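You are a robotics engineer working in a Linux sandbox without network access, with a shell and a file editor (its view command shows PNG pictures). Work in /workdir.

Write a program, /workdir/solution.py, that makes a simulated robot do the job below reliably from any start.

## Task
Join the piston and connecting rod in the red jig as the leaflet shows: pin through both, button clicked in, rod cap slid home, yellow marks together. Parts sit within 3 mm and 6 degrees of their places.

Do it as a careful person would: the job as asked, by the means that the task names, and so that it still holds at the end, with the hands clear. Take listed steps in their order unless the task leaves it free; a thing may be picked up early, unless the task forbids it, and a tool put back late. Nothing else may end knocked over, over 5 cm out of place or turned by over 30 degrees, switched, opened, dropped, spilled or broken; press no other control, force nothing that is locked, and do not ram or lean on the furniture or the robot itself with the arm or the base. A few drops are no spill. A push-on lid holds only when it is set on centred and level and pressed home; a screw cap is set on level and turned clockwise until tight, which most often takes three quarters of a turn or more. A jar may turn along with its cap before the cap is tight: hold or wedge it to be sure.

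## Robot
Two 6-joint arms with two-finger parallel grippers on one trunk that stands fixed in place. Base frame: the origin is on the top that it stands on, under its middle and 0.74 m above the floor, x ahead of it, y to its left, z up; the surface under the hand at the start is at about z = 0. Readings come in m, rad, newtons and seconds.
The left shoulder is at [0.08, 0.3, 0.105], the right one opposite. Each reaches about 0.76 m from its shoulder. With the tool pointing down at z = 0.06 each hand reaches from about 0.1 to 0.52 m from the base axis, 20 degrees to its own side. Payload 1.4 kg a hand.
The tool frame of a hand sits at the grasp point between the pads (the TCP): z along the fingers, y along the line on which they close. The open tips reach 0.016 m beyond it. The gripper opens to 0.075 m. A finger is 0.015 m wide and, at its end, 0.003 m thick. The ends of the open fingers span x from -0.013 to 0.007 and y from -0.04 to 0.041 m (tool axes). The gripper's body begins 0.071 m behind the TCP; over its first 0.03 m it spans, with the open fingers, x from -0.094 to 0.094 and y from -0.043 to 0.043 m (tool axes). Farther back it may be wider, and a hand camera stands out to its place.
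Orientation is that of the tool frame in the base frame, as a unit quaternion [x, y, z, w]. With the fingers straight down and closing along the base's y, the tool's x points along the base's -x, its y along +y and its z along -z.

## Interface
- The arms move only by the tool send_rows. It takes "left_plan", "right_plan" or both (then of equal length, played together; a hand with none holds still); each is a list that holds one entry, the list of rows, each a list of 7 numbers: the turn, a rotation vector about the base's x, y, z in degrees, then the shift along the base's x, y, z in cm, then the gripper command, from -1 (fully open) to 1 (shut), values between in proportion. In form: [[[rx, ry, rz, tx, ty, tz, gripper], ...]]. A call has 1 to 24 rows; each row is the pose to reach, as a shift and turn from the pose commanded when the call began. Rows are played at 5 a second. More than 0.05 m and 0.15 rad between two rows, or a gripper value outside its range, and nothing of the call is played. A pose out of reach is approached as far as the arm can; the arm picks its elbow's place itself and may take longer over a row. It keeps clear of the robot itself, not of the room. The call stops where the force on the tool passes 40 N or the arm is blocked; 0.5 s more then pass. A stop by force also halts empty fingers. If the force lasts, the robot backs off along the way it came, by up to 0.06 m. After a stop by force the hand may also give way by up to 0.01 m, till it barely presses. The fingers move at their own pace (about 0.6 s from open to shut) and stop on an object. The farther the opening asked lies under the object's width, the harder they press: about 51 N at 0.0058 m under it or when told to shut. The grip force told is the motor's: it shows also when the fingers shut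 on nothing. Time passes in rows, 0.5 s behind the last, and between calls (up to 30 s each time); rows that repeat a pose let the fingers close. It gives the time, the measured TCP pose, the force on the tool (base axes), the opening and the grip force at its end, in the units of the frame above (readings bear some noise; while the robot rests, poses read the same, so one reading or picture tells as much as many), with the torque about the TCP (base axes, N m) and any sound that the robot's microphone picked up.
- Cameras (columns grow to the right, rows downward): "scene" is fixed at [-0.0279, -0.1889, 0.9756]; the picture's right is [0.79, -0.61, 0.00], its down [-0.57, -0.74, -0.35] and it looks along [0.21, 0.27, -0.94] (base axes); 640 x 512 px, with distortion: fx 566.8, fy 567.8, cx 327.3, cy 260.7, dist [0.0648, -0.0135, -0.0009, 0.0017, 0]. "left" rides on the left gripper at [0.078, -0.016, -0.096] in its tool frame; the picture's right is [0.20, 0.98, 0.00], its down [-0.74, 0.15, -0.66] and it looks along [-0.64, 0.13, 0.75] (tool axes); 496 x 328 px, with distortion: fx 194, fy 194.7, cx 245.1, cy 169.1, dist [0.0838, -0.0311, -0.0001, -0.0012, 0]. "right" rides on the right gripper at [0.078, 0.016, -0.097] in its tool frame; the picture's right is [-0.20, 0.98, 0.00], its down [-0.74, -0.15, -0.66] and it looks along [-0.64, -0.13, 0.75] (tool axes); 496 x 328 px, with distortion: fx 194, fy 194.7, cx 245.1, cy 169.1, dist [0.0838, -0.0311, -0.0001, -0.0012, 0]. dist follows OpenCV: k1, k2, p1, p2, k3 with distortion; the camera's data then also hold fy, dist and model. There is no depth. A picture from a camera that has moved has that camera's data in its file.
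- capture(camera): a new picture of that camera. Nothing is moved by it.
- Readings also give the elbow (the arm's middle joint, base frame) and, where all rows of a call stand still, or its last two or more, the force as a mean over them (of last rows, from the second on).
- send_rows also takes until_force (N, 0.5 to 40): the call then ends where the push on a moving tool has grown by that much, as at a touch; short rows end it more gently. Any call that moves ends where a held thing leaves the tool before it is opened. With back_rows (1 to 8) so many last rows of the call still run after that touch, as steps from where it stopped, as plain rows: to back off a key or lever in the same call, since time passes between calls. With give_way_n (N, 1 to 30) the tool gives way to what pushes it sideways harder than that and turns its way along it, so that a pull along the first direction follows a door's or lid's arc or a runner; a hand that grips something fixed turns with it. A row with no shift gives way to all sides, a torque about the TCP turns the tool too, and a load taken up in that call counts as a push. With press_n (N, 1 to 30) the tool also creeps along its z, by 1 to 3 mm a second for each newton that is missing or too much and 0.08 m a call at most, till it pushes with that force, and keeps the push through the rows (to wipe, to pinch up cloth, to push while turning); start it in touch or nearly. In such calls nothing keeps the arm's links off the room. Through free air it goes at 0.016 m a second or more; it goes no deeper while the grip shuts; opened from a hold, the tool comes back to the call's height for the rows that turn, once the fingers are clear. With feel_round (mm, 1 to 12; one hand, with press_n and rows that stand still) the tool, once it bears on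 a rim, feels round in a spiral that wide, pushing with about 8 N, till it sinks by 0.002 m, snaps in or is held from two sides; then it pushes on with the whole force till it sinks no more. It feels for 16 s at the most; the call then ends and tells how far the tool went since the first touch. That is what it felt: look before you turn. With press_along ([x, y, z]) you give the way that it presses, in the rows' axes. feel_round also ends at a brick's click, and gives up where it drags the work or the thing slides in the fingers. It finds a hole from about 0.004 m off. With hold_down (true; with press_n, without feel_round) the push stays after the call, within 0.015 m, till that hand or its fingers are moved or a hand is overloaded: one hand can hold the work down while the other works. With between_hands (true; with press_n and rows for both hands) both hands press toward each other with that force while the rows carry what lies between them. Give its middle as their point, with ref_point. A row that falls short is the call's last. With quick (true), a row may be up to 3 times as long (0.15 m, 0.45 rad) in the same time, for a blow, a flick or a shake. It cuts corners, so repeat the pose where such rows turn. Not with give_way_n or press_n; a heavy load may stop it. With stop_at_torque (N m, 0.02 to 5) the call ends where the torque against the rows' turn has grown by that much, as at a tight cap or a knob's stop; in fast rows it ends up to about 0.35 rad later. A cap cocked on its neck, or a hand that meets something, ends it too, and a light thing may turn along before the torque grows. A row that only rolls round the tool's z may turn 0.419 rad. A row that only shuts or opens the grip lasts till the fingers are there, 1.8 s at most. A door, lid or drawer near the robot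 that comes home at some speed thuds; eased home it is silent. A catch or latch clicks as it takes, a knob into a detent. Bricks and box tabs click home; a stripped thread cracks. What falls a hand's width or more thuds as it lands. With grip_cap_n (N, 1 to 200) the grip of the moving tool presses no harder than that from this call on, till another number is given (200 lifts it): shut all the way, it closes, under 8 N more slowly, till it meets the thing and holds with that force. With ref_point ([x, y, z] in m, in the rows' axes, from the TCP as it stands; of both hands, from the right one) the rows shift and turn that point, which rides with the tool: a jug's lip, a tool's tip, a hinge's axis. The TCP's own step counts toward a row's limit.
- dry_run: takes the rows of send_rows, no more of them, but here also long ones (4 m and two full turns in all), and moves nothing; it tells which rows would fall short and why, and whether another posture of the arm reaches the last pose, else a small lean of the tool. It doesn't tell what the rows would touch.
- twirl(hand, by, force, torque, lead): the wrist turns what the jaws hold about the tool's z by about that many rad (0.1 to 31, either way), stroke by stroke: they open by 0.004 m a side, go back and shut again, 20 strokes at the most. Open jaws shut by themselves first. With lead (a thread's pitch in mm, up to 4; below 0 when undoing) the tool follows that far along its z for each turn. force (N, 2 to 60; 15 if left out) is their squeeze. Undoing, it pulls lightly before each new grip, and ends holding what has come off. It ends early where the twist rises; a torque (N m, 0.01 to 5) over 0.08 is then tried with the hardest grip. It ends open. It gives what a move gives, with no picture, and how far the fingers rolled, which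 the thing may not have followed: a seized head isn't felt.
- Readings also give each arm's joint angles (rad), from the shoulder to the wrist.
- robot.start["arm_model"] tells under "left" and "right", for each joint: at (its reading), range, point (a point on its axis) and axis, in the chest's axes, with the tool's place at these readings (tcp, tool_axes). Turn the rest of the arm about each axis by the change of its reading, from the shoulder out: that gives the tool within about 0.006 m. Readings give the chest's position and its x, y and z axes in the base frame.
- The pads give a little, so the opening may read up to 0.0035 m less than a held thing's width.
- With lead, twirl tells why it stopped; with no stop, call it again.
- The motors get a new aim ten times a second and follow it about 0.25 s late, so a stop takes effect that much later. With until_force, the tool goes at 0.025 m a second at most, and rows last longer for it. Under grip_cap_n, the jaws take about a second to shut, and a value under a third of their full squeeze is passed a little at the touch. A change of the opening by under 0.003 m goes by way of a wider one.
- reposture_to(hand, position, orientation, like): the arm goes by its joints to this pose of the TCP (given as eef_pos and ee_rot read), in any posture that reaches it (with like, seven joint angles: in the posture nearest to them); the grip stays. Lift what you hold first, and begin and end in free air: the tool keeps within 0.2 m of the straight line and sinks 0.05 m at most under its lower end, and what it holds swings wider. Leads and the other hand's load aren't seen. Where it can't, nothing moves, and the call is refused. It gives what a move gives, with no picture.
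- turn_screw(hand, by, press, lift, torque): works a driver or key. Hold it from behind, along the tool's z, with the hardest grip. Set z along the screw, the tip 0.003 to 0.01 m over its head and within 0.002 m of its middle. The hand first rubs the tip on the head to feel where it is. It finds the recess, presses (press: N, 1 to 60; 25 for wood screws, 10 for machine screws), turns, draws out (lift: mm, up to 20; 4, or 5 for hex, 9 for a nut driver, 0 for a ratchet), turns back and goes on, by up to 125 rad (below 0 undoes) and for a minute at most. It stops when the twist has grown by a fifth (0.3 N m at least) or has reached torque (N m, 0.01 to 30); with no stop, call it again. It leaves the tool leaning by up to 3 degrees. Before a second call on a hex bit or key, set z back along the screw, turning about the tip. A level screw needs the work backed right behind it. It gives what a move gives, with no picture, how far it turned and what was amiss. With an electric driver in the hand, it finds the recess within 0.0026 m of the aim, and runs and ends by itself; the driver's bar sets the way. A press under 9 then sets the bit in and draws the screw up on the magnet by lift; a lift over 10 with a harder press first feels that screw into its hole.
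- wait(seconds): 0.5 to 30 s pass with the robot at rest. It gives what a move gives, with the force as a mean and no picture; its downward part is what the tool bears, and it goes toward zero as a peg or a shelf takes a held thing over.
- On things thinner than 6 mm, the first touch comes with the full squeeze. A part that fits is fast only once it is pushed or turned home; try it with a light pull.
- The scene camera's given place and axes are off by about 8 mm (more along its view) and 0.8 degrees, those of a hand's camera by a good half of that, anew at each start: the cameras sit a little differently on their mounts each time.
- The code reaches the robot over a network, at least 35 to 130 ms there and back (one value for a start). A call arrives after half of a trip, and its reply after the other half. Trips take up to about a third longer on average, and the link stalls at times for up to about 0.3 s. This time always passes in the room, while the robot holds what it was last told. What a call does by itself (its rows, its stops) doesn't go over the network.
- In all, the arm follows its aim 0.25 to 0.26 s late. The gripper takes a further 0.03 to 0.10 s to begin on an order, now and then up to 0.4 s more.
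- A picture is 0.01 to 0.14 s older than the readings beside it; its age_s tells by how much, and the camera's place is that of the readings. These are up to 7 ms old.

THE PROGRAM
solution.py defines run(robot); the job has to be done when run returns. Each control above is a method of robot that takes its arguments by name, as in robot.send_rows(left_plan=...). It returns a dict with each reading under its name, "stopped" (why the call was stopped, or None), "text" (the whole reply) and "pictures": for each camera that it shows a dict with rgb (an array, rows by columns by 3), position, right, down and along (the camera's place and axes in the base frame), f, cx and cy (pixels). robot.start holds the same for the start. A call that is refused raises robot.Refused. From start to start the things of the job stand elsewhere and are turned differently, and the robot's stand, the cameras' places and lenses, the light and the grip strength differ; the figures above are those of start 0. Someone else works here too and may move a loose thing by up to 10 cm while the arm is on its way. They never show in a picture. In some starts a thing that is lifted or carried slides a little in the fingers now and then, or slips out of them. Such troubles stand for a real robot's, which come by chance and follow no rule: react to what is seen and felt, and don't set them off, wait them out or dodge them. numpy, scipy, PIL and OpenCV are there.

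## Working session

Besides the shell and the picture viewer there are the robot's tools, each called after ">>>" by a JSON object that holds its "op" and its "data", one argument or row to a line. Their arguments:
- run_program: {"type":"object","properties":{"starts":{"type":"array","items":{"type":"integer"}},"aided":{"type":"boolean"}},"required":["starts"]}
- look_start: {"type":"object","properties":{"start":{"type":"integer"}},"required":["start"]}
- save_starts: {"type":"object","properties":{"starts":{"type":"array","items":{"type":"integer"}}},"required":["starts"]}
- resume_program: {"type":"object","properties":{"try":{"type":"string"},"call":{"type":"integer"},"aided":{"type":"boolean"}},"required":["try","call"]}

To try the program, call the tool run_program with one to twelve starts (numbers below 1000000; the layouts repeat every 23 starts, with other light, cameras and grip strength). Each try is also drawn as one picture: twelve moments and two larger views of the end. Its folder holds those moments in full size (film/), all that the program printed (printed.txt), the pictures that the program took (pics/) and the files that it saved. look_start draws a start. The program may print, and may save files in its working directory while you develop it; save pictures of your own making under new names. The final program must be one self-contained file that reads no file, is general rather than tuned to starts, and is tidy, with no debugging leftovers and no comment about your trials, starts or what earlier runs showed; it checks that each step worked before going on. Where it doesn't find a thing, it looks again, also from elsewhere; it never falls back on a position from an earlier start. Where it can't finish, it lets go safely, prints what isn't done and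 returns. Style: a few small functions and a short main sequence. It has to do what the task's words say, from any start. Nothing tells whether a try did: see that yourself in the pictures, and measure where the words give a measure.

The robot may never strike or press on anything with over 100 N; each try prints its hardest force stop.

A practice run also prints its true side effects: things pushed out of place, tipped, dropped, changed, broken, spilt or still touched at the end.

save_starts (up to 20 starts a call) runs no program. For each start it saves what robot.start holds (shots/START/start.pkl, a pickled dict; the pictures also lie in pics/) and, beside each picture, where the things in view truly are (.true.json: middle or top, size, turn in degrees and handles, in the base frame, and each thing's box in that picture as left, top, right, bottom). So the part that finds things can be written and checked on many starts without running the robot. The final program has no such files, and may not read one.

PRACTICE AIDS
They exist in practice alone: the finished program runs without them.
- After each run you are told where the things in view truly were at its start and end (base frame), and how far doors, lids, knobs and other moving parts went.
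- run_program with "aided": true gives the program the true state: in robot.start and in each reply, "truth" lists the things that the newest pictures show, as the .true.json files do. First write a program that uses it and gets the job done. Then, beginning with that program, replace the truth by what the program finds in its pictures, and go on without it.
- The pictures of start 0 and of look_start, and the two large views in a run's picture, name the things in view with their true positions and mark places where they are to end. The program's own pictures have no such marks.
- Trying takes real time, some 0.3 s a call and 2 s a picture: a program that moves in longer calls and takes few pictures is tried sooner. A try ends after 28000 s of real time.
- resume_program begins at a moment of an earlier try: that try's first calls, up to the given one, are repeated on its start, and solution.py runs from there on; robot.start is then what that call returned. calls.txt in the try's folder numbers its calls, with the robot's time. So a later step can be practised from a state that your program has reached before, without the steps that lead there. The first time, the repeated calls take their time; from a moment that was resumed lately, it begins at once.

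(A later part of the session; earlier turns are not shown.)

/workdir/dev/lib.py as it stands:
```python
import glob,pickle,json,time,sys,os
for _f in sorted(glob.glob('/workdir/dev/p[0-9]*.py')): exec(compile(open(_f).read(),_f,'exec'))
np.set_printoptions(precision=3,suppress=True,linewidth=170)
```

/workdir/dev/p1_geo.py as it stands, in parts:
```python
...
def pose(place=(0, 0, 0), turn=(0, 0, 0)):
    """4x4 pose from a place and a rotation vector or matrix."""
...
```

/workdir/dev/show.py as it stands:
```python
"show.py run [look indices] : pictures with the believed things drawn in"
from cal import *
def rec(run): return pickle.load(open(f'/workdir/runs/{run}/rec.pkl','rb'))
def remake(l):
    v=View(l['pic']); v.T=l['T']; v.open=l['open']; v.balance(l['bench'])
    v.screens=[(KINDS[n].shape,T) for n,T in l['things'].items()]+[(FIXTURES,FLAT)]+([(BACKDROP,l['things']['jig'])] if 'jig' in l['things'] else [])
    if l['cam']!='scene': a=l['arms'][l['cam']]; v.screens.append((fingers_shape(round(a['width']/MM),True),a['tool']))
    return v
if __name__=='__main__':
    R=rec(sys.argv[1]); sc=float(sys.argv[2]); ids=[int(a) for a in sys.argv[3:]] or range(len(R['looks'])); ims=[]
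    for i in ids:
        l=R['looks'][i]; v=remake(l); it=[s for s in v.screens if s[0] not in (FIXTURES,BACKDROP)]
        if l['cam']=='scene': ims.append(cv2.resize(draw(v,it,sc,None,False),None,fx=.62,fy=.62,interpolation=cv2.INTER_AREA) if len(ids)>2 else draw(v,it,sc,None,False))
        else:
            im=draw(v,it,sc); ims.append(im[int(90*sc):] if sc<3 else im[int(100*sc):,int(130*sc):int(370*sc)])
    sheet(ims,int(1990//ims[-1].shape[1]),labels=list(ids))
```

>>> {"op": "run_program", "data": {
  "starts": [0,3,6,11],
  "aided": true
}}

```text
start 0: the program ran to its end; ended at 371 s after 100 calls; force stops 0; side effects: none; picture: runs/017_start0/film.png
truly, at the start (base frame, m): piston middle [0.299, 0.383, 0.038], turned -102.0 degrees; connecting rod middle [0.324, 0.192, 0.01], turned -76.0 degrees; gudgeon pin middle [0.293, -0.118, 0.024], turned 116.0 degrees; rod cap middle [0.263, -0.201, 0.01], turned -110.0 degrees; pin button middle [0.273, -0.024, 0.008], turned 71.0 degrees; rod nut carton middle [0.563, -0.349, 0.027], turned -88.0 degrees; leaflet middle [0.531, 0.108, 0.133], turned -88.0 degrees; rod nut carton middle [0.574, -0.437, 0.027], turned -87.0 degrees; rod nut carton middle [0.558, -0.525, 0.027], turned -86.0 degrees; scraper ring carton middle [0.573, 0.539, 0.04], turned -96.0 degrees; scraper ring carton middle [0.573, 0.632, 0.04], turned -86.0 degrees
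truly, at the end (base frame, m): piston middle [0.299, 0.383, 0.038], turned -102.0 degrees; connecting rod middle [0.324, 0.192, 0.01], turned -76.0 degrees; rod cap middle [0.263, -0.201, 0.01], turned -110.0 degrees; leaflet middle [0.531, 0.108, 0.133], turned -88.0 degrees
EXC Setback('the piston is nowhere to be seen')

start 3: the program ran to its end; ended at 660 s after 262 calls; force stops 0; side effects: none; picture: runs/017_start3/film.png
truly, at the start (base frame, m): piston middle [0.247, 0.175, 0.038], turned -84.0 degrees; connecting rod middle [0.385, 0.109, 0.01], turned 78.0 degrees; gudgeon pin middle [0.305, -0.389, 0.024], turned -126.0 degrees; rod cap middle [0.114, -0.124, 0.01], turned -121.0 degrees; pin button middle [0.362, -0.178, 0.008], turned -139.0 degrees; scraper ring carton middle [0.623, 0.439, 0.04], turned -96.0 degrees; rod nut carton middle [0.613, -0.449, 0.027], turned -88.0 degrees; leaflet middle [0.593, 0.052, 0.133], turned -91.0 degrees; scraper ring carton middle [0.623, 0.532, 0.04], turned -86.0 degrees; rod nut carton middle [0.624, -0.537, 0.027], turned -87.0 degrees; rod nut carton middle [0.608, -0.625, 0.027], turned -86.0 degrees; scraper ring carton middle [0.62, 0.625, 0.04], turned -87.0 degrees
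truly, at the end (base frame, m): piston middle [0.255, 0.09, 0.052], turned -90.0 degrees; connecting rod middle [0.255, 0.007, 0.051], turned -90.0 degrees; rod cap middle [0.256, -0.068, 0.052], turned -90.0 degrees; pin button middle [0.254, 0.086, 0.084], turned -111.0 degrees

start 6: the program ran to its end; ended at 473 s after 171 calls; force stops 0; side effects: none; picture: runs/017_start6/film.png
truly, at the start (base frame, m): piston middle [0.172, 0.234, 0.038], turned -154.0 degrees; connecting rod middle [0.373, 0.087, 0.01], turned -72.0 degrees; gudgeon pin middle [0.377, -0.376, 0.024], turned 36.0 degrees; rod cap middle [0.121, -0.076, 0.01], turned 22.0 degrees; pin button middle [0.346, -0.284, 0.008], turned 151.0 degrees; rod nut carton middle [0.613, -0.399, 0.027], turned -88.0 degrees; leaflet middle [0.576, 0.075, 0.133], turned -83.0 degrees; scraper ring carton middle [0.623, 0.489, 0.04], turned -96.0 degrees; rod nut carton middle [0.624, -0.487, 0.027], turned -87.0 degrees; rod nut carton middle [0.608, -0.575, 0.027], turned -86.0 degrees; scraper ring carton middle [0.623, 0.582, 0.04], turned -86.0 degrees; scraper ring carton middle [0.62, 0.675, 0.04], turned -87.0 degrees
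truly, at the end (base frame, m): piston middle [0.255, 0.14, 0.052], turned -90.0 degrees; connecting rod middle [0.255, 0.058, 0.051], turned -90.0 degrees; gudgeon pin middle [0.377, -0.376, 0.024], turned 36.0 degrees; rod cap middle [0.098, -0.13, 0.01], turned 22.0 degrees; pin button middle [0.346, -0.284, 0.008], turned 151.0 degrees; rod nut carton middle [0.613, -0.399, 0.027], turned -88.0 degrees; rod nut carton middle [0.624, -0.487, 0.027], turned -87.0 degrees; rod nut carton middle [0.608, -0.575, 0.027], turned -86.0 degrees
EXC Setback('the pin is not under the hand')

start 11: the program ran to its end; ended at 674 s after 269 calls; force stops 0; side effects: none; picture: runs/017_start11/film.png
truly, at the start (base frame, m): piston middle [0.346, 0.329, 0.038], turned 162.0 degrees; connecting rod middle [0.356, -0.082, 0.01], turned -93.0 degrees; gudgeon pin middle [0.345, -0.258, 0.024], turned 27.0 degrees; rod cap middle [0.21, -0.209, 0.01], turned 148.0 degrees; pin button middle [0.435, -0.164, 0.008], turned 75.0 degrees; scraper ring carton middle [0.623, 0.439, 0.04], turned -96.0 degrees; rod nut carton middle [0.613, -0.449, 0.027], turned -88.0 degrees; leaflet middle [0.583, -0.005, 0.133], turned -86.0 degrees; rod nut carton middle [0.624, -0.537, 0.027], turned -87.0 degrees; rod nut carton middle [0.608, -0.625, 0.027], turned -86.0 degrees; scraper ring carton middle [0.62, 0.625, 0.04], turned -87.0 degrees
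truly, at the end (base frame, m): piston middle [0.255, 0.09, 0.052], turned -90.0 degrees; connecting rod middle [0.255, 0.007, 0.051], turned -90.0 degrees; rod cap middle [0.256, -0.098, 0.053], turned -86.0 degrees; pin button middle [0.255, 0.086, 0.083], turned 144.0 degrees
```

```bash
cd /workdir
grep -v '^look' runs/017_start3/notes.txt | cut -c1-420
```

```text
CHECKPOINT found call 64
take piston left lean 10 open 62
  width 43.7 in hand [-0.371  0.    -0.953  0.    -5.113  0.   ]
  arrive() c78: piston [-27.9  -2.3 104.1] [-0.1 -0.4  0. ]  F[-0.1  1.   0.1] w43.7
  go((0, 0, 32), None) c79: piston [-26.8  -2.1  85.6] [-0.  -0.5  0. ]  F[ 1.  -0.1  1.4] w43.7
  line_up((0, 0, 32), 1.2) c83: piston [-27.6  -0.3  83. ] [ 0.1  0.3 -0.4]  F[-2.3  1.8 -2.7] w43.7
  go((0, 0, 7), None) c84: piston [-27.7   0.3  56.9] [ 0.   0.2 -0.1]  F[-0.7 -1.7  1.2] w43.7
  line_up((0, 0, 7),) c85: piston [-27.4  -0.   56.9] [ 0.1  0.2 -0.1]  F[-0.7 -1.7  1.2] w43.7
  go((0, 0, -3), (0, 0, -3)) c86: piston [-27.5  -0.5  51.4] [ 0.   0.1 -0.1]  F[ 1.7 -1.8 11.7] w43.7
  go((-7, 0, -2), (-1, 0, -3)) c87: piston [-29.2   0.3  51.6] [ 0.3 -0.9 -0. ]  F[ 2.3 -7.   4.7] w43.7
  let_go(0.0504,) c90: piston [-28.8  -0.2  51.1] [ 0.2  0.1 -0.1]  F[ 0.5  1.  -4.2] w61.7
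inspect piston c92: piston [-27.3  -0.2  51.3] [ 0.2  0.1 -0.2]  [('piston', [0.255, 0.089, 0.052], -90.0, 0), ('connec', [0.385, 0.109, 0.01], 78.0, 0), ('gudgeo', [0.305, -0.389, 0.024], -126.0, 0), ('rod ca', [0.114, -0.124, 0.01], -121.0, 0), ('pin bu', [0.362, -0.178, 0.008], -139.0, 0)]
inspect piston c95: piston [-27.   -0.2  51.3] [ 0.4  0.1 -0.1]  [('piston', [0.255, 0.089, 0.052], -90.0, 0), ('connec', [0.385, 0.109, 0.01], 78.0, 0), ('gudgeo', [0.305, -0.389, 0.024], -126.0, 0), ('rod ca', [0.114, -0.124, 0.01], -121.0, 0), ('pin bu', [0.362, -0.178, 0.008], -139.0, 0)]
CHECKPOINT piston call 95
take rod left lean 10 open 40
  width 22.1 in hand [1.467 0.    0.232 0.    6.15  0.   ]
  arrive() c108: piston [-27.   -0.4  51.4] [ 0.   0.1 -0.2] rod [ 19.6  -0.8 102.5] [0.4 0.3 0.6]  F[ 0.3  0.8 -0.6] w22.1
  go((0, 0, 12), None) c109: piston [-27.   -0.4  51.4] [ 0.   0.1 -0.2] rod [18.4  0.4 62.7] [ 0.   0.4 -0.2]  F[ 1.  -1.4  0.1] w22.1
  line_up((0, 0, 12), 1.2) c110: piston [-27.   -0.4  51.4] [ 0.   0.1 -0.2] rod [19.1  0.6 63.1] [ 0.3  0.5 -0.2]  F[ 1.  -1.4  0.1] w22.1
  go((0, 0, -2), (0, 0, -3)) c111: piston [-27.   -0.4  51.4] [ 0.   0.1 -0.2] rod [19.1 -0.5 51.4] [ 0.1  0.4 -0.3]  F[ 0.9 -0.9  7. ] w22.1
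  let_go(0.0504,) c113: piston [-27.   -0.4  51.4] [ 0.   0.1 -0.2] rod [19.1 -0.5 51.1] [ 0.2  0.1 -0.3]  F[-5.2  8.9 -4.6] w34.1
inspect rod c115: piston [-27.   -0.4  51.4] [ 0.   0.1 -0.2] rod [19.8  0.1 51.3] [ 0.2 -0.2 -0.2]  [('piston', [0.255, 0.089, 0.052], -90.0, 0), ('connec', [0.255, -0.04, 0.052], -90.0, 0), ('gudgeo', [0.305, -0.389, 0.024], -126.0, 0), ('rod ca', [0.114, -0.124, 0.01], -121.0, 0), ('pin bu', [0.362, -0.178, 0.008], -139.0, 0)]
CHECKPOINT rodlaid call 115
take rod right lean 10 open 34
  width 21.6 in hand [ 0.107  0.    -0.002  0.    -6.399  0.   ]
  go((30, 0, 0), (0, 0, -2)) c126: piston [-27.   -0.3  51.4] [ 0.   0.1 -0.2] rod [15.   1.9 47.6] [-0.1 -1.8 -0.7]  F[-3.5 -9.2  0.1] w21.6
  line_up((30, 0, 0), 1, 0.06, (0, 0, -2)) c131: piston [-27.   -0.3  51.4] [ 0.   0.1 -0.2] rod [ 9.   2.3 49.4] [ 0.2 -0.9 -0.7]  F[-0.6 -0.6  3.6] w21.6
  go((12, 0, 0), (0, 0, -2)) c132: piston [-27.   -0.3  51.4] [ 0.   0.1 -0.2] rod [-7.3  0.9 48.7] [-0.2 -1.5 -0.3]  F[-3.6 -9.3 -0.6] w21.6
  line_up((12, 0, 0), 1, 0.06, (0, 0, -2)) c137: piston [-27.   -0.3  51.4] [ 0.   0.1 -0.2] rod [-7.1  1.2 48.7] [-0.1 -1.3 -0.5]  F[-0.7 -4.5  2.5] w21.6
  go((-6, 0, 0), (-2, 0, -2)) c138: piston [-27.   -0.3  51.4] [ 0.   0.1 -0.2] rod [-27.4   1.1  49.8] [-0.  -0.8 -0.1]  F[ -3.8 -10.5  -0.6] w21.6
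in c139: piston [-27.   -0.3  51.4] [ 0.   0.1 -0.2] rod [-27.2  -0.   49.8] [-0.1 -0.7 -0.1] 
  let_go(0.0504,) c141: piston [-27.   -0.3  51.4] [ 0.   0.1 -0.2] rod [-27.2  -0.   51.2] [ 0.2  0.1 -0.1]  F[-1.5 -0.4 -4.1] w33.6
inspect rod c143: piston [-27.1  -0.2  51.4] [ 0.   0.  -0.2] rod [-26.5  -0.3  51.2] [-0.   0.2  0.2]  [('piston', [0.255, 0.09, 0.052], -90.0, 0), ('connec', [0.255, 0.008, 0.051], -90.0, 0), ('gudgeo', [0.305, -0.389, 0.024], -126.0, 0), ('rod ca', [0.114, -0.124, 0.01], -121.0, 0), ('pin bu', [0.362, -0.178, 0.008], -139.0, 0)]
inspect piston c147: piston [-27.2  -0.2  51.4] [ 0.   0.  -0.2] rod [-26.5  -0.   51.2] [0.1 0.2 0.1]  [('piston', [0.255, 0.09, 0.052], -90.0, 0), ('connec', [0.255, 0.008, 0.051], -90.0, 0), ('gudgeo', [0.305, -0.389, 0.024], -126.0, 0), ('rod ca', [0.114, -0.124, 0.01], -121.0, 0), ('pin bu', [0.362, -0.178, 0.008], -139.0, 0)]
CHECKPOINT rod call 147
take pin right lean 19 open 37
  width 17.8 in hand [ 1.006  0.    -0.337  0.     1.745  0.   ]
  arrive() c161: piston [-27.2  -0.3  51.4] [ 0.   0.  -0.1] rod [-26.5  -0.1  51.2] [0.1 0.2 0.1] pin [-25.5   1.5 135.5] [  1.   -0.  159.7]  F[-4.7 -9.4 -6.3] w17.8
  go((0, 0, 26), None) c162: piston [-27.2  -0.3  51.4] [ 0.   0.  -0.1] rod [-26.5  -0.1  51.2] [0.1 0.2 0.1] pin [-27.3   0.2 103.3] [ -0.9   0.1 160. ]  F[4.5 8.1 3. ] w17.8
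  line_up((0, 0, 26),) c167: piston [-27.2  -0.3  51.4] [ 0.   0.1 -0.1] rod [-26.5  -0.1  51.2] [0.1 0.2 0.1] pin [-26.9   1.3 107.1] [ -0.1   0.5 159.4]  F[3.9 7.4 0.9] w17.8
  go((0, 0, -3), (0, 0, -1)) c168: piston [-27.2  -0.3  51.4] [ 0.   0.1 -0.1] rod [-26.5  -0.1  51.2] [0.1 0.2 0.1] pin [-25.8   0.2  82.2] [  0.3  -0.3 159.8]  F[3.8 8.7 3.9] w17.8
  let_go() c171: piston [-27.2  -0.3  51.4] [-0.   0.1 -0.1] rod [-26.5  -0.1  51.2] [0.1 0.2 0.1] pin [-25.6  -0.5  82.6] [  0.3  -0.3 159.8]  F[-4.6 -9.7 -6.2] w36.7
inspect piston c174: piston [-27.4  -0.2  51.4] [-0.   0.  -0.1] rod [-26.5  -0.   51.2] [0.2 0.1 0.1]  [('piston', [0.255, 0.09, 0.052], -90.0, 0), ('connec', [0.255, 0.007, 0.051], -90.0, 0), ('gudgeo', [0.255, 0.086, 0.051], -82.0, 0), ('rod ca', [0.114, -0.124, 0.01], -121.0, 0), ('pin bu', [0.362, -0.178, 0.008], -139.0, 0)]
CHECKPOINT pin call 174
take button right lean 20 open 41
  width 21.4 in hand [-0.918  0.     0.809  0.    -2.894  0.   ]
  arrive() c186: piston [-27.4  -0.2  51.4] [-0.   0.  -0.1] rod [-26.5  -0.1  51.3] [0.1 0.1 0.1] button [-26.7  -0.8 133.6] [0.7 0.6 0.3]  F[-5.1 -9.4 -5.8] w21.4
  go((0, 0, 9), None) c187: piston [-27.4  -0.2  51.4] [-0.   0.  -0.1] rod [-26.5  -0.1  51.3] [0.1 0.1 0.1] button [-27.7  -1.1  90.1] [0.  0.1 0. ]  F[0.  1.8 2.3] w21.4
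  line_up((0, 0, 9),) c190: piston [-27.4  -0.2  51.4] [-0.   0.  -0.1] rod [-26.5  -0.1  51.3] [0.1 0.1 0.1] button [-27.9  -0.3  91. ] [ 0.1  0.2 -0.3]  F[0.7 1.2 0.2] w21.4
  go((0, 0, -1), (0, 0, -1)) c191: piston [-27.4  -0.2  51.4] [-0.   0.  -0.1] rod [-26.5  -0.1  51.3] [0.1 0.1 0.1] button [-27.6  -0.7  81.9] [ 0.1 -0.1 -0. ]  F[0.1 0.6 4.3] w21.4
  press((0, 0, -6),) c194: piston [-27.4  -0.2  51.4] [-0.1  0.  -0.1] rod [-26.5  -0.1  51.3] [0.1 0.1 0.1] button [-27.7  -0.   82.6] [ 0.3  0.  -0. ]  F[0.8 2.2 1.4] w21.4
  press((0, 0, -12),) c196: piston [-27.4  -0.2  51.4] [-0.1  0.  -0.1] rod [-26.5  -0.1  51.3] [0.1 0.1 0.1] button [-27.    0.8  82.6] [ 0.2 -0.  -0.1]  F[-2.7 -3.6 -1.2] w21.4
  press((0, 0, -20),) c198: piston [-27.4  -0.2  51.4] [-0.1  0.  -0.1] rod [-26.5  -0.1  51.3] [0.1 0.1 0.1] button [-27.2   0.6  82.5] [ 0.3 -0.1 -0.2]  F[1.6 2.7 2.8] w21.4
  press((0, 0, -28),) c200: piston [-27.4  -0.2  51.4] [-0.1  0.  -0.1] rod [-26.5  -0.1  51.3] [0.1 0.1 0.1] button [-27.    0.4  82. ] [ 0.3 -0.2 -0.2]  F[-2.4 -3.9  1.1] w21.4
  let_go() c203: piston [-27.4  -0.2  51.4] [-0.1  0.  -0.1] rod [-26.5  -0.1  51.3] [0.1 0.1 0.1] button [-26.8  -0.6  82.2] [ 0.3 -0.2 -0.2]  F[-5.7 -9.5 -6. ] w41.3
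inspect button c206: piston [-27.4  -0.2  51.4] [-0.1 -0.  -0.1] rod [-26.5  -0.1  51.2] [0.1 0.1 0.1] button [-26.4  -0.4  82.4] [ 0.3 -0.2 -0.2]  [('piston', [0.255, 0.09, 0.052], -90.0, 0), ('connec', [0.255, 0.007, 0.051], -90.0, 0), ('gudgeo', [0.254, 0.086, 0.051], -82.0, 0), ('rod ca', [0.114, -0.124, 0.01], -121.0, 0), ('pin bu', [0.254, 0.086, 0.084], -111.0, 0)]
inspect button c208: piston [-27.5  -0.2  51.4] [-0.1 -0.  -0.1] rod [-26.4  -0.2  51.3] [0.  0.1 0.1] button [-26.5  -0.4  82.5] [ 0.3 -0.1 -0.2]  [('piston', [0.255, 0.09, 0.052], -90.0, 0), ('connec', [0.255, 0.007, 0.051], -90.0, 0), ('gudgeo', [0.254, 0.086, 0.051], -82.0, 0), ('rod ca', [0.114, -0.124, 0.01], -121.0, 0), ('pin bu', [0.254, 0.086, 0.084], -111.0, 0)]
CHECKPOINT button call 208
take cap right lean 0 open 29
  width 11.5 in hand [-1.212  0.     2.663  0.    -7.039  0.   ]
  arrive() c219: piston [-27.5  -0.2  51.4] [-0.1 -0.  -0.1] rod [-26.4  -0.2  51.2] [0.1 0.1 0.2] button [-26.5  -0.4  82.5] [ 0.3 -0.1 -0.3] cap [150.1   0.9 101.5] [-0.2  0.  -0.3]  F[-5.4 -2.8 -4.2] w11.3
  go((0, 0, 12), None) c220: piston [-27.5  -0.2  51.4] [-0.1 -0.  -0.1] rod [-26.4  -0.2  51.2] [0.1 0.1 0.2] button [-26.5  -0.4  82.5] [ 0.3 -0.1 -0.3] cap [151.4  -0.3  62.1] [0.1 0.1 0.3]  F[0.6 0.2 2.1] w11.3
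  line_up((0, 0, 12), 1.2) c221: piston [-27.5  -0.2  51.4] [-0.1 -0.  -0.1] rod [-26.4  -0.2  51.2] [0.2 0.  0.2] button [-26.5  -0.4  82.5] [ 0.3 -0.1 -0.3] cap [152.   -0.5  62.2] [-0.3 -0.1  0.1]  F[0.6 0.2 2.1] w11.3
  go((0, 0, -2), (0, 0, -2)) c222: piston [-27.5  -0.2  51.4] [-0.1 -0.  -0.1] rod [-26.4  -0.2  51.2] [0.2 0.  0.2] button [-26.5  -0.4  82.5] [ 0.3 -0.1 -0.3] cap [151.9   1.2  49.9] [ 0.4 -0.1  0.1]  F[0.8 0.4 7.3] w11.3
  let_go(0.0504,) c224: piston [-27.5  -0.2  51.4] [-0.1 -0.  -0.1] rod [-26.4  -0.2  51.2] [0.2 0.  0.2] button [-26.5  -0.4  82.5] [ 0.3 -0.1 -0.3] cap [151.9   1.2  51. ] [0.2 0.1 0.1]  F[ 1.3  0.6 -4.1] w22.1
inspect cap c227: piston [-27.5  -0.2  51.4] [-0.  -0.  -0.1] rod [-26.3  -0.2  51.2] [0.2 0.1 0.2] button [-26.4  -0.4  82.5] [ 0.3 -0.1 -0.2] cap [153.3   0.4  50.8] [0.3 0.1 0.1]  [('piston', [0.255, 0.09, 0.052], -90.0, 0), ('connec', [0.255, 0.007, 0.051], -90.0, 0), ('gudgeo', [0.254, 0.086, 0.051], -82.0, 0), ('rod ca', [0.255, -0.109, 0.052], -90.0, 0), ('pin bu', [0.254, 0.086, 0.084], -111.0, 0)]
CHECKPOINT caplaid call 227
take cap right lean 10 open 22
  width 9.8 in hand [ -1.645   0.      1.227   0.    -12.675   0.   ]
  go((35, 0, 0), (0, 0, -1)) c235: piston [-27.5  -0.2  51.4] [-0.  -0.  -0.1] rod [-26.3  -0.2  51.2] [0.2 0.  0.2] button [-26.4  -0.4  82.5] [ 0.3 -0.1 -0.2] cap [152.3  -1.   49.1] [-0.1 -1.2  0.1]  F[-2.9 -6.4  0. ] w9.8
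  line_up((35, 0, 0), 0.6, 0.03, (0, 0, -1)) c240: piston [-27.4  -0.2  51.4] [-0.  -0.  -0.1] rod [-26.3  -0.2  51.1] [ 0.2 -0.   0.2] button [-26.4  -0.4  82.5] [ 0.3 -0.1 -0.2] cap [149.1   1.   50.3] [ 0.4  0.1 -0.6]  F[ 0.4 -0.1 -0.4] w9.8
  go((22, 0, 0), (-1, 0, -1)) c241: piston [-27.4  -0.2  51.4] [-0.  -0.  -0.1] rod [-26.3  -0.2  51.1] [ 0.2 -0.   0.2] button [-26.4  -0.4  82.5] [ 0.3 -0.1 -0.2] cap [142.5   1.4  50. ] [ 0.1 -1.4 -0. ]  F[-4.2 -8.6 -0.3] w9.8
  go((35, 0, 0), (0, 0, -1)) c242: piston [-27.4  -0.2  51.4] [-0.  -0.  -0.1] rod [-26.3  -0.2  51.1] [ 0.2 -0.   0.2] button [-26.4  -0.4  82.5] [ 0.3 -0.1 -0.2] cap [144.9   0.9  50.2] [0.7 0.  0.4]  F[4.5 6.1 1.1] w9.8
  line_up((35, 0, 0), 0.6, 0.03, (0, 0, -1)) c247: piston [-27.4  -0.3  51.4] [-0.  -0.  -0.1] rod [-26.2  -0.3  51. ] [ 0.2 -0.   0.2] button [-26.4  -0.4  82.4] [ 0.3 -0.1 -0.2] cap [147.7   0.7  50.2] [ 1.  -0.7  0.9]  F[ 2.1  1.7 -0.8] w9.8
  go((22, 0, 0), (-1, 0, -1)) c248: piston [-27.4  -0.3  51.4] [-0.  -0.  -0.1] rod [-26.2  -0.3  51. ] [ 0.2 -0.   0.2] button [-26.4  -0.4  82.4] [ 0.3 -0.1 -0.2] cap [137.9   1.4  50.2] [ 0.2 -0.6  0.2]  F[-4.7 -7.4  0.7] w9.8
  go((-3, 0, 0), (-2, 0, -1)) c249: piston [-27.4  -0.3  51.4] [-0.  -0.  -0.1] rod [-26.2  -0.3  51. ] [ 0.2 -0.   0.2] button [-26.4  -0.4  82.4] [ 0.3 -0.1 -0.2] cap [111.    1.   50.4] [ 0.1 -0.2  0.3]  F[-3.8 -8.5 -0.9] w9.8
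  press((-8, 0, -1),) c252: piston [-27.5  -0.3  51.4] [-0.  -0.  -0.1] rod [-26.3  -0.3  50.9] [ 0.1 -0.1  0.2] button [-26.4  -0.4  82.4] [ 0.3 -0.1 -0.2] cap [112.7   2.6  50.7] [ 0.4 -0.4  0.2]  F[-0.8 -1.7 -0.6] w9.8
  press((-14, 0, -1),) c255: piston [-27.5  -0.3  51.4] [-0.  -0.  -0.1] rod [-26.3  -0.3  50.9] [ 0.1 -0.1  0.2] button [-26.4  -0.4  82.4] [ 0.3 -0.1 -0.2] cap [112.3   2.1  50.8] [ 0.4 -0.3  0.3]  F[ 0.9 -1.4 -0.9] w9.8
  let_go(0.0504,) c257: piston [-27.5  -0.3  51.4] [-0.  -0.  -0.1] rod [-26.3  -0.3  50.9] [ 0.1 -0.1  0.2] button [-26.4  -0.4  82.4] [ 0.3 -0.1 -0.2] cap [112.3   2.1  50.9] [0.2 0.1 0.3]  F[-0.3  0.  -3.8] w22.8
inspect cap c259: piston [-27.5  -0.2  51.4] [-0.  -0.  -0.1] rod [-26.3  -0.3  50.9] [ 0.1 -0.1  0.2] button [-26.5  -0.4  82.4] [ 0.3 -0.1 -0.2] cap [112.3   0.8  50.8] [0.2 0.2 0.4]  [('piston', [0.255, 0.09, 0.052], -90.0, 0), ('connec', [0.255, 0.007, 0.051], -90.0, 0), ('gudgeo', [0.255, 0.086, 0.051], -82.0, 0), ('rod ca', [0.256, -0.068, 0.052], -90.0, 0), ('pin bu', [0.254, 0.086, 0.084], -111.0, 0)]
inspect cap c261: piston [-27.5  -0.2  51.4] [-0.  -0.  -0.1] rod [-26.3  -0.2  50.9] [ 0.1 -0.1  0.2] button [-26.5  -0.4  82.4] [ 0.3 -0.1 -0.2] cap [112.1   0.5  50.9] [0.3 0.1 0.5]  [('piston', [0.255, 0.09, 0.052], -90.0, 0), ('connec', [0.255, 0.007, 0.051], -90.0, 0), ('gudgeo', [0.255, 0.086, 0.051], -82.0, 0), ('rod ca', [0.256, -0.068, 0.052], -90.0, 0), ('pin bu', [0.254, 0.086, 0.084], -111.0, 0)]
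wall 924 cpu 128 robot {'capture': (76, 119), 'start': (1, 0), 'send_rows': (186, 651)} 1 1
```

View /workdir/runs/017_start3/film.png

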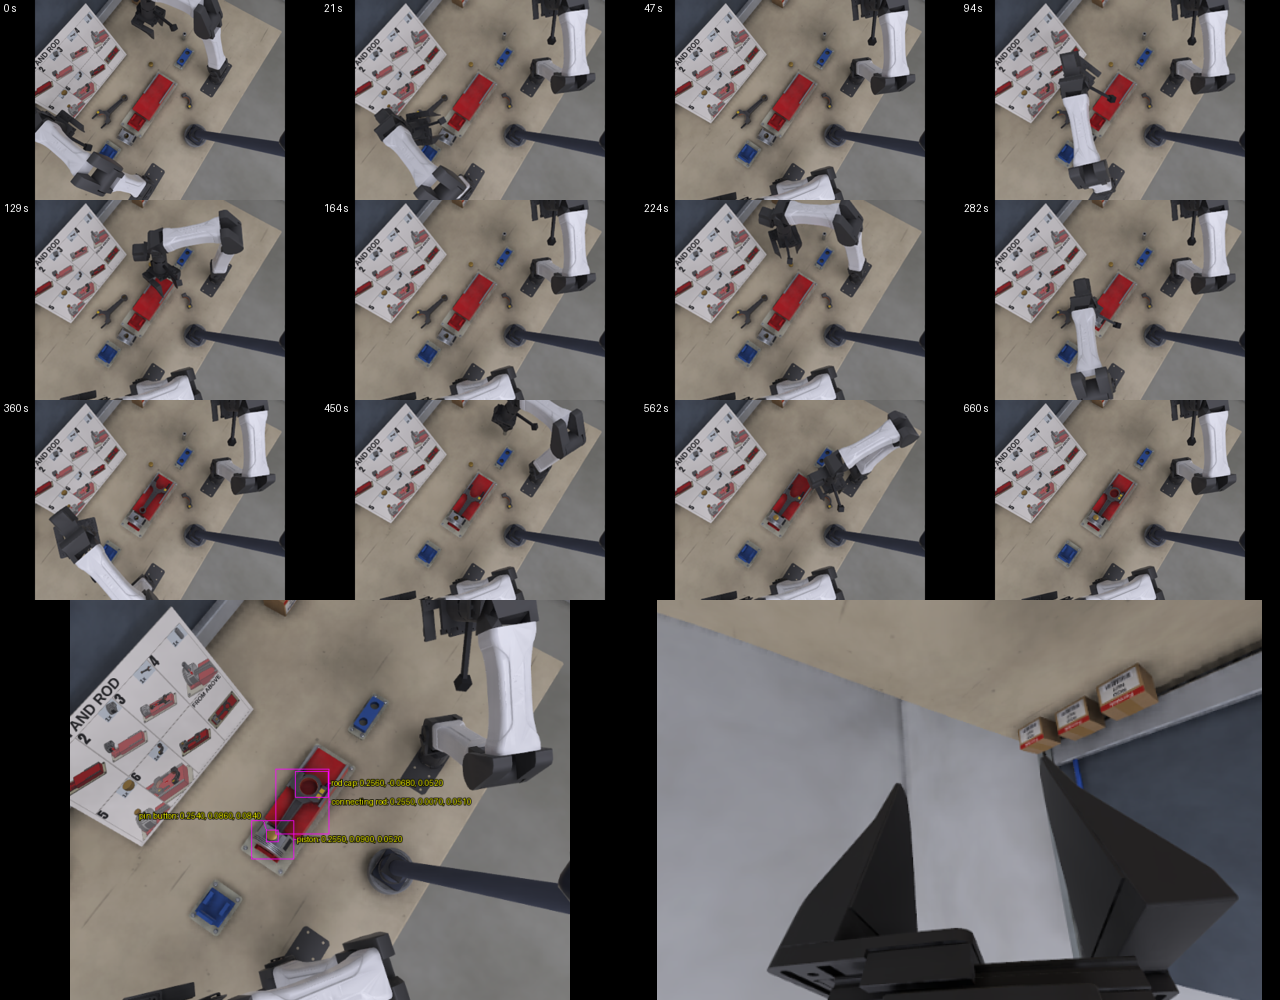

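```bash
cd /workdir/dev; export OMP_NUM_THREADS=1; ls ../runs/017_start3 | tr '\n' ' '; python - <<'E'
from t10 import *
for run in ('017_start3','017_start11'):
    R=rec(run); base=set(R['calls'][1][2])
    for i,(k,kw,r) in enumerate(R['calls']):
        ex={a:r[a] for a in r if a not in base and 'joints allow' not in a and a not in('taken','truth') and 'force' not in a}
        if ex and i: print(run,i,k,ex)
    print(set(a for c in R['calls'] for a in c[2]))
    for i in (range(190,202) if run[-1]=='3' else []):
        r=R['calls'][i][2]
        if 'right_eef_pos' in r: print(i,r['right_eef_pos'],r['right_contact_force'])
    print([ (t['name'],t['centre'],t['size'],t.get('foot_top_z')) for t in R['looks'][-1]['truth'] if 'cart' not in t['name']] if not isinstance(R['looks'][-1]['truth'],dict) else R['looks'][-1]['truth'])
E
grep -v '^look' ../runs/017_start11/notes.txt | sed -e 's/piston \[[^]]*\] \[[^]]*\] rod/rod/' | cut -c1-230 | sed -n '18,200p'
```

```text
calls.txt cp_button.pkl cp_caplaid.pkl cp_found.pkl cp_pin.pkl cp_piston.pkl cp_rod.pkl cp_rodlaid.pkl film film.png notes.txt pics printed.txt rec.pkl solution.py {"left joints allow a turn about the tool's z of", 'taken', 'arm_model', 'right_eef_pos', 'right_mean force', 'left_elbow', 'left_mean force', 'time_s', 'right_ee_rot', 'right_elbow', 'left_eef_pos', 'stopped', 'text', 'left_joint angles', 'truth', 'right_joint angles', 'left_gripper_force', 'right_contact_force', 'right_gripper_width', "right joints allow a turn about the tool's z of", 'chest position', 'left_ee_rot', 'left_gripper_width', 'right_gripper_force', 'left_torque', 'wall', 'chest axes', 'right_torque', 'left_contact_force'}
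190 [0.2557, 0.0758, 0.1064] [0.7, 1.2, 0.2]
191 [0.2545, 0.0756, 0.0966] [0.1, 0.6, 4.3]
193 [0.2542, 0.0752, 0.096] [2.1, 3.3, 10.2]
194 [0.2543, 0.0757, 0.0972] [0.8, 2.2, 1.4]
195 [0.2548, 0.0742, 0.0949] [-1.1, -1.5, 13.7]
196 [0.2552, 0.075, 0.0972] [-2.7, -3.6, -1.2]
197 [0.2538, 0.0721, 0.0922] [-0.2, 0.6, 22.1]
198 [0.2549, 0.0752, 0.0971] [1.6, 2.7, 2.8]
199 [0.2533, 0.0711, 0.087] [-0.6, -1.8, 27.9]
200 [0.2547, 0.0751, 0.0966] [-2.4, -3.9, 1.1]
[('piston', [0.255, 0.09, 0.052], [0.05, 0.077, 0.077], [0.014, 0.091]), ('connecting rod', [0.255, 0.007, 0.051], [0.187, 0.076, 0.02], [0.041, 0.062]), ('gudgeon pin', [0.255, 0.086, 0.051], [0.019, 0.019, 0.048], [0.027, 0.075]), ('rod cap', [0.256, -0.068, 0.052], [0.029, 0.076, 0.02], [0.042, 0.062]), ('pin button', [0.254, 0.086, 0.084], [0.023, 0.023, 0.015], [0.076, 0.091]), ('leaflet', [0.593, 0.052, 0.133], [0.42, 0.193, 0.265], [0.0, 0.265])]
017_start11 180 send_rows {'heard': 'snap'}
{"left joints allow a turn about the tool's z of", 'taken', 'arm_model', 'right_eef_pos', 'right_mean force', 'left_elbow', 'left_mean force', 'time_s', 'right_ee_rot', 'right_elbow', 'heard', 'left_eef_pos', 'stopped', 'text', 'left_joint angles', 'truth', 'right_joint angles', 'left_gripper_force', 'right_contact_force', 'right_gripper_width', "right joints allow a turn about the tool's z of", 'chest position', 'left_ee_rot', 'left_gripper_width', 'right_gripper_force', 'left_torque', 'wall', 'chest axes', 'right_torque', 'left_contact_force'}
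[('piston', [0.255, 0.09, 0.052], [0.05, 0.077, 0.077], [0.014, 0.091]), ('connecting rod', [0.255, 0.007, 0.051], [0.187, 0.076, 0.02], [0.041, 0.062]), ('gudgeon pin', [0.256, 0.086, 0.051], [0.019, 0.019, 0.048], [0.027, 0.075]), ('rod cap', [0.256, -0.098, 0.053], [0.029, 0.076, 0.02], [0.041, 0.065]), ('pin button', [0.255, 0.086, 0.083], [0.023, 0.023, 0.015], [0.075, 0.09]), ('leaflet', [0.583, -0.005, 0.133], [0.42, 0.193, 0.265], [0.0, 0.265])]
  go((0, 0, 12), None) c95: rod [17.3  0.9 65.9] [0.4 0.5 0.1]  F[ 0.2  0.4 -0.2] w21.5
  line_up((0, 0, 12), 1.2) c98: rod [19.5  0.7 60.7] [-0.  -0.5 -0.1]  F[-2.3 -4.1 -3.3] w21.5
  go((0, 0, -2), (0, 0, -3)) c99: rod [18.8 -0.7 51.4] [-0.2  0.1  0.1]  F[3.2 4.  5.3] w21.5
  let_go(0.0504,) c101: rod [18.8 -0.7 50.7] [0.3 0.  0.1]  F[-0.3 -0.4 -4.4] w39.5
inspect rod c103: rod [19.4 -1.3 50.9] [ 0.2 -0.1  0.2]  [('piston', [0.255, 0.089, 0.052], -90.0, 0), ('connec', [0.254, -0.039, 0.052], -90.0, 0), ('gudgeo', [0.345, -0.258, 0.024], 27.0, 0), ('rod ca', [0.21, -0.209, 0.01], 148
CHECKPOINT rodlaid call 103
take rod right lean 10 open 34
  width 21.6 in hand [ 0.903  0.     0.023  0.    -1.074  0.   ]
  go((30, 0, 0), (0, 0, -2)) c109: rod [12.1  1.3 47.9] [-0.3 -1.6 -0.6]  F[-3.4 -8.5 -0.6] w21.6
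  line_up((30, 0, 0), 1, 0.06, (0, 0, -2)) c114: rod [10.5  1.8 48.4] [-0.2 -1.1 -0.8]  F[-3.1 -3.9  4.6] w21.6
  go((12, 0, 0), (0, 0, -2)) c115: rod [-6.4  0.8 48.3] [-0.2 -1.6 -0.3]  F[-4.5 -9.5  0.1] w21.5
  line_up((12, 0, 0), 1, 0.06, (0, 0, -2)) c120: rod [-10.1   0.6  50. ] [ 0.2 -0.6 -0.6]  F[-0.5 -0.2  2.8] w21.6
  go((-6, 0, 0), (-2, 0, -2)) c121: rod [-29.4   1.1  50.1] [ 0.2 -0.5 -0.1]  F[ -3.8 -10.4   0.3] w21.5
in c122: rod [-28.2   0.9  50.1] [ 0.2 -0.5 -0.2] 
  let_go(0.0504,) c124: rod [-28.2   0.9  50.8] [ 0.3  0.  -0.2]  F[-0.2 -0.5 -4.1] w39.6
inspect rod c127: rod [-26.9   0.4  50.8] [ 0.3 -0.1  0. ]  [('piston', [0.255, 0.089, 0.052], -90.0, 0), ('connec', [0.255, 0.007, 0.051], -90.0, 0), ('gudgeo', [0.345, -0.258, 0.024], 27.0, 0), ('rod ca', [0.21, -0.209, 0.01], 1
inspect piston c129: rod [-26.9   0.4  50.9] [ 0.5 -0.2  0. ]  [('piston', [0.255, 0.089, 0.052], -90.0, 0), ('connec', [0.255, 0.007, 0.051], -90.0, 0), ('gudgeo', [0.345, -0.258, 0.024], 27.0, 0), ('rod ca', [0.21, -0.209, 0.01]
CHECKPOINT rod call 129
take pin right lean 20 open 37
  width 17.7 in hand [-0.136  0.     0.306  0.    -5.794  0.   ]
  arrive() c141: rod [-26.9   0.3  50.9] [ 0.5 -0.2  0. ] pin [-25.3  -0.7 134.1] [  0.5   0.1 -20. ]  F[-4.4 -9.4 -6.8] w17.6
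  go((0, 0, 26), None) c142: rod [-26.9   0.3  50.9] [ 0.5 -0.2  0. ] pin [-27.4  -0.7 101.7] [ -0.   -0.7 -20. ]  F[5.1 9.6 4.2] w17.6
  line_up((0, 0, 26),) c147: rod [-26.9   0.4  50.9] [ 0.5 -0.2  0. ] pin [-28.5  -0.8 107.1] [  0.5  -0.1 -19.5]  F[ 1.6  1.7 -0.4] w17.6
  go((0, 0, -3), (0, 0, -1)) c148: rod [-26.9   0.4  50.9] [ 0.5 -0.2  0. ] pin [-25.4  -0.3  99.4] [  0.9   1.7 -19.9]  F[0.7 3.7 4.3] w17.6
  go((0, 0, 26), None) c149: rod [-26.9   0.4  50.9] [ 0.5 -0.2  0. ] pin [-27.6  -0.5 111.2] [  0.2   0.8 -20. ]  F[-5.1 -9.7 -5.9] w17.6
  line_up((0, 0, 26),) c154: rod [-26.9   0.3  50.9] [ 0.5 -0.2  0. ] pin [-28.5  -0.9 107.8] [  0.4   0.1 -19.4]  F[-0.5 -0.8 -2.7] w17.6
  go((0, 0, -3), (0, 0, -1)) c155: rod [-26.9   0.3  50.9] [ 0.5 -0.2  0. ] pin [-26.7   0.3  79. ] [  0.3  -0.1 -19.8]  F[3.5 8.5 2.9] w17.6
  let_go() c158: rod [-26.9   0.3  50.9] [ 0.5 -0.2  0. ] pin [-26.3   0.   79.4] [  0.3  -0.1 -19.8]  F[-5.  -9.8 -5.9] w36.6
inspect piston c162: rod [-26.8   0.4  50.9] [ 0.5 -0.2  0. ]  [('piston', [0.255, 0.089, 0.052], -90.0, 0), ('connec', [0.255, 0.007, 0.051], -90.0, 0), ('gudgeo', [0.255, 0.085, 0.051], 105.0, 0), ('rod ca', [0.21, -0.209, 0.01]
CHECKPOINT pin call 162
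take button right lean 20 open 41
  width 21.3 in hand [0.629 0.    1.119 0.    0.689 0.   ]
  arrive() c175: rod [-26.8   0.4  50.9] [ 0.5 -0.2  0. ] button [-26.   -1.2 135.7] [ 0.   0.4 -0.1]  F[-4.3 -9.3 -7.1] w21.3
  go((0, 0, 9), None) c176: rod [-26.8   0.4  50.9] [ 0.5 -0.2  0. ] button [-27.7   1.1  90.5] [-0.1 -0.1 -0.4]  F[4.4 9.  3.3] w21.3
  line_up((0, 0, 9),) c177: rod [-26.8   0.4  50.9] [ 0.5 -0.2  0. ] button [-27.4   0.4  90.1] [-0.  -0.2 -0.4]  F[4.4 9.  3.3] w21.3
  go((0, 0, -1), (0, 0, -1)) c178: rod [-26.8   0.4  50.9] [ 0.5 -0.2  0. ] button [-27.4   0.3  82.3] [ 0.1  0.  -0.1]  F[4.3 8.4 3.5] w21.3
  press((0, 0, -6),) c181: rod [-26.8   0.4  50.9] [ 0.5 -0.2  0. ] button [-27.1  -0.1  80.8] [ 0.2 -0.1 -0.1]  F[-0.7 -1.8 -0.8] w21.3
  press((0, 0, -12),) c183: rod [-26.8   0.4  50.9] [ 0.5 -0.2  0. ] button [-27.3  -0.2  80.8] [ 0.2 -0.1 -0.1]  F[1.5 1.3 1. ] w21.3
  press((0, 0, -20),) c185: rod [-26.8   0.4  50.9] [ 0.5 -0.2  0. ] button [-27.3  -0.2  80.7] [ 0.2 -0.1 -0. ]  F[1.7 1.6 1.5] w21.3
  press((0, 0, -28),) c187: rod [-26.8   0.4  50.9] [ 0.5 -0.2  0. ] button [-27.3  -0.5  80.2] [ 0.2 -0.2  0. ]  F[-0.3 -2.2  1.5] w21.3
  let_go() c190: rod [-26.8   0.4  50.9] [ 0.5 -0.2  0. ] button [-26.1  -1.1  80.7] [ 0.2 -0.2 -0. ]  F[-5.6 -8.6 -5.7] w41.3
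inspect button c193: rod [-26.7   0.3  51. ] [ 0.5 -0.2  0.1] button [-26.6  -0.3  80.7] [ 0.2 -0.2 -0. ]  [('piston', [0.255, 0.089, 0.052], -90.0, 0), ('connec', [0.255, 0.007, 0.051], -90.0, 0), ('gudgeo', [0.255, 0.085, 0.051]
inspect button c195: rod [-26.7   0.2  50.9] [ 0.5 -0.2  0.1] button [-26.5  -0.1  81. ] [ 0.2 -0.1  0. ]  [('piston', [0.255, 0.089, 0.052], -90.0, 0), ('connec', [0.255, 0.007, 0.051], -90.0, 0), ('gudgeo', [0.255, 0.085, 0.051]
CHECKPOINT button call 195
take cap left lean 30 open 29
  width 9.2 in hand [1.032 0.    1.909 0.    4.414 0.   ]
  arrive() c213: rod [-26.6   0.2  50.7] [ 0.4 -0.2  0.1] button [-26.4  -0.1  81. ] [ 0.2 -0.1  0. ] cap [147.6  -2.   95.9] [-0.3  1.4 -0.3]  F[ 1.4 -1.1  0.5] w9.2
  go((0, 0, 12), None) c214: rod [-26.6   0.2  50.7] [ 0.4 -0.2  0.1] button [-26.4  -0.1  81. ] [ 0.2 -0.1  0. ] cap [148.8  -0.7  57.4] [-0.3  1.2  0.2]  F[  2.9 -10.6   0. ] w9.1
  line_up((0, 0, 12), 1.2) c218: rod [-26.6   0.2  50.6] [ 0.3 -0.3  0.1] button [-26.4  -0.   81. ] [ 0.2 -0.1  0. ] cap [151.5   1.2  61. ] [0.3 0.4 0.2]  F[ 1.9 -7.5 -0.6] w9.1
  go((0, 0, -2), (0, 0, -2)) c219: rod [-26.6   0.2  50.6] [ 0.3 -0.3  0.1] button [-26.4  -0.   81. ] [ 0.2 -0.1  0. ] cap [147.3  -0.6  56.1] [ 0.4 -0.2  0.3]  F[ 2.4 -7.7  6.4] w9.1
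  let_go(0.0504,) c221: rod [-26.6   0.2  50.6] [ 0.3 -0.3  0.1] button [-26.4  -0.   81. ] [ 0.2 -0.1  0. ] cap [147.3  -0.6  50.7] [0.3 0.  0.3]  F[-2.7 10.  -3.8] w22.1
inspect cap c223: rod [-26.5   0.1  50.6] [ 0.3 -0.2  0.1] button [-26.4  -0.   81. ] [ 0.2 -0.1  0. ] cap [149.1  -4.8  50.8] [-0.1  0.   0.7]  [('piston', [0.255, 0.089, 0.052], -90.0, 0), ('connec', [0.255, 0.007, 0.051], -90.0
CHECKPOINT caplaid call 223
take cap right lean 0 open 22
  width 11.0 in hand [-2.878  0.     3.151  0.    -7.414  0.   ]
  go((35, 0, 0), (0, 0, -1)) c235: rod [-26.4   0.1  50.7] [ 0.3 -0.2  0.1] button [-26.4  -0.   81. ] [ 0.2 -0.1  0. ] cap [148.7  -0.8  49.3] [-0.1 -0.4  0.3]  F[4.7 3.3 2.5] w10.9
  line_up((35, 0, 0), 0.6, 0.03, (0, 0, -1)) c240: rod [-26.4   0.1  50.6] [ 0.3 -0.2  0.1] button [-26.4  -0.   81. ] [ 0.2 -0.1 -0.1] cap [148.3   1.3  50.3] [ 0.3 -0.3  0.6]  F[ 0.7 -0.9  1.2] w10.8
  go((22, 0, 0), (-1, 0, -1)) c241: rod [-26.4   0.1  50.6] [ 0.3 -0.2  0.1] button [-26.4  -0.   81. ] [ 0.2 -0.1 -0.1] cap [141.8   1.5  50.2] [ 0.6 -2.1  0.8]  F[-3.5 -8.4 -0.3] w10.8
  go((35, 0, 0), (0, 0, -1)) c242: rod [-26.4   0.1  50.6] [ 0.3 -0.2  0.1] button [-26.4  -0.   81. ] [ 0.2 -0.1 -0.1] cap [143.4   1.5  50.5] [0.8 0.1 0.5]  F[4.6 6.  2.7] w10.8
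  line_up((35, 0, 0), 0.6, 0.03, (0, 0, -1)) c247: rod [-26.5   0.1  50.7] [ 0.3 -0.2  0.1] button [-26.4  -0.   81. ] [ 0.2 -0.2 -0.1] cap [148.    1.5  50.6] [ 1.2 -1.3  0.9]  F[-0.5  0.  -0.7] w10.7
  go((22, 0, 0), (-1, 0, -1)) c248: rod [-26.5   0.1  50.7] [ 0.3 -0.2  0.1] button [-26.4  -0.   81. ] [ 0.2 -0.2 -0.1] cap [141.8   1.8  50.8] [ 0.3 -1.4  0.5]  F[-3.  -9.4 -0.3] w10.7
  go((35, 0, 0), (0, 0, -1)) c249: rod [-26.5   0.1  50.7] [ 0.3 -0.2  0.1] button [-26.4  -0.   81. ] [ 0.2 -0.2 -0.1] cap [143.3   1.8  50.8] [1.  0.2 0.6]  F[3.1 6.7 2.6] w10.7
  line_up((35, 0, 0), 0.6, 0.03, (0, 0, -1)) c254: rod [-26.5   0.1  50.7] [ 0.2 -0.2  0.1] button [-26.4  -0.   81. ] [ 0.2 -0.2 -0. ] cap [148.4   1.5  50.5] [ 1.3 -1.4  0.2]  F[ 0.2 -0.6 -0.3] w10.6
  go((22, 0, 0), (-1, 0, -1)) c255: rod [-26.5   0.1  50.7] [ 0.2 -0.2  0.1] button [-26.4  -0.   81. ] [ 0.2 -0.2 -0. ] cap [142.1   2.3  51.2] [ 0.2 -1.7  0.2]  F[-3.  -8.9 -0.1] w10.6
  go((-3, 0, 0), (-2, 0, -1)) c256: rod [-26.5   0.1  50.7] [ 0.2 -0.2  0.1] button [-26.4  -0.   81. ] [ 0.2 -0.2 -0. ] cap [138.8   1.1  50.7] [ 0.6 -6.4  2.2]  F[ -5.1 -16.    2.4] w10.5
  press((-8, 0, -1),) c259: rod [-26.5   0.1  50.7] [ 0.2 -0.2  0.1] button [-26.4  -0.   81. ] [ 0.2 -0.2 -0. ] cap [143.9   1.5  52. ] [ 0.6 -7.5  3.4]  F[ 1.7 -0.8  1.5] w10.5
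  press((-14, 0, -1),) c262: rod [-23.6   0.   50.7] [ 0.3 -0.3 -0.3] button [-26.4  -0.   81. ] [ 0.2 -0.2 -0. ] cap [143.3   1.5  51.9] [ 0.5 -7.2  4.1]  F[-1.  -1.7 -0.8] w10.4
  let_go(0.0504,) c264: rod [-23.6   0.   50.7] [ 0.3 -0.3 -0.3] button [-26.4  -0.   81. ] [ 0.2 -0.2 -0. ] cap [143.3   1.5  50.8] [0.3 0.  4.1]  F[-0.2  0.3 -5. ] w22.4
inspect cap c266: rod [-23.8   0.   50.7] [ 0.2 -0.5 -0.3] button [-26.4   0.   81. ] [ 0.2 -0.2 -0. ] cap [142.6   0.3  50.9] [0.2 0.1 3.4]  [('piston', [0.255, 0.09, 0.052], -90.0, 0), ('connec', [0.255, 0.007, 0.051], -90.0, 0)
inspect cap c268: rod [-24.1   0.1  50.8] [ 0.2 -0.6 -0.3] button [-26.4   0.   81. ] [ 0.2 -0.2 -0. ] cap [142.2   0.2  50.8] [-0.   0.   3.7]  [('piston', [0.255, 0.09, 0.052], -90.0, 0), ('connec', [0.255, 0.007, 0.051], -90.0,
wall 960 cpu 134 robot {'send_rows': (198, 681), 'start': (1, 0), 'capture': (71, 117)} 1 1
```

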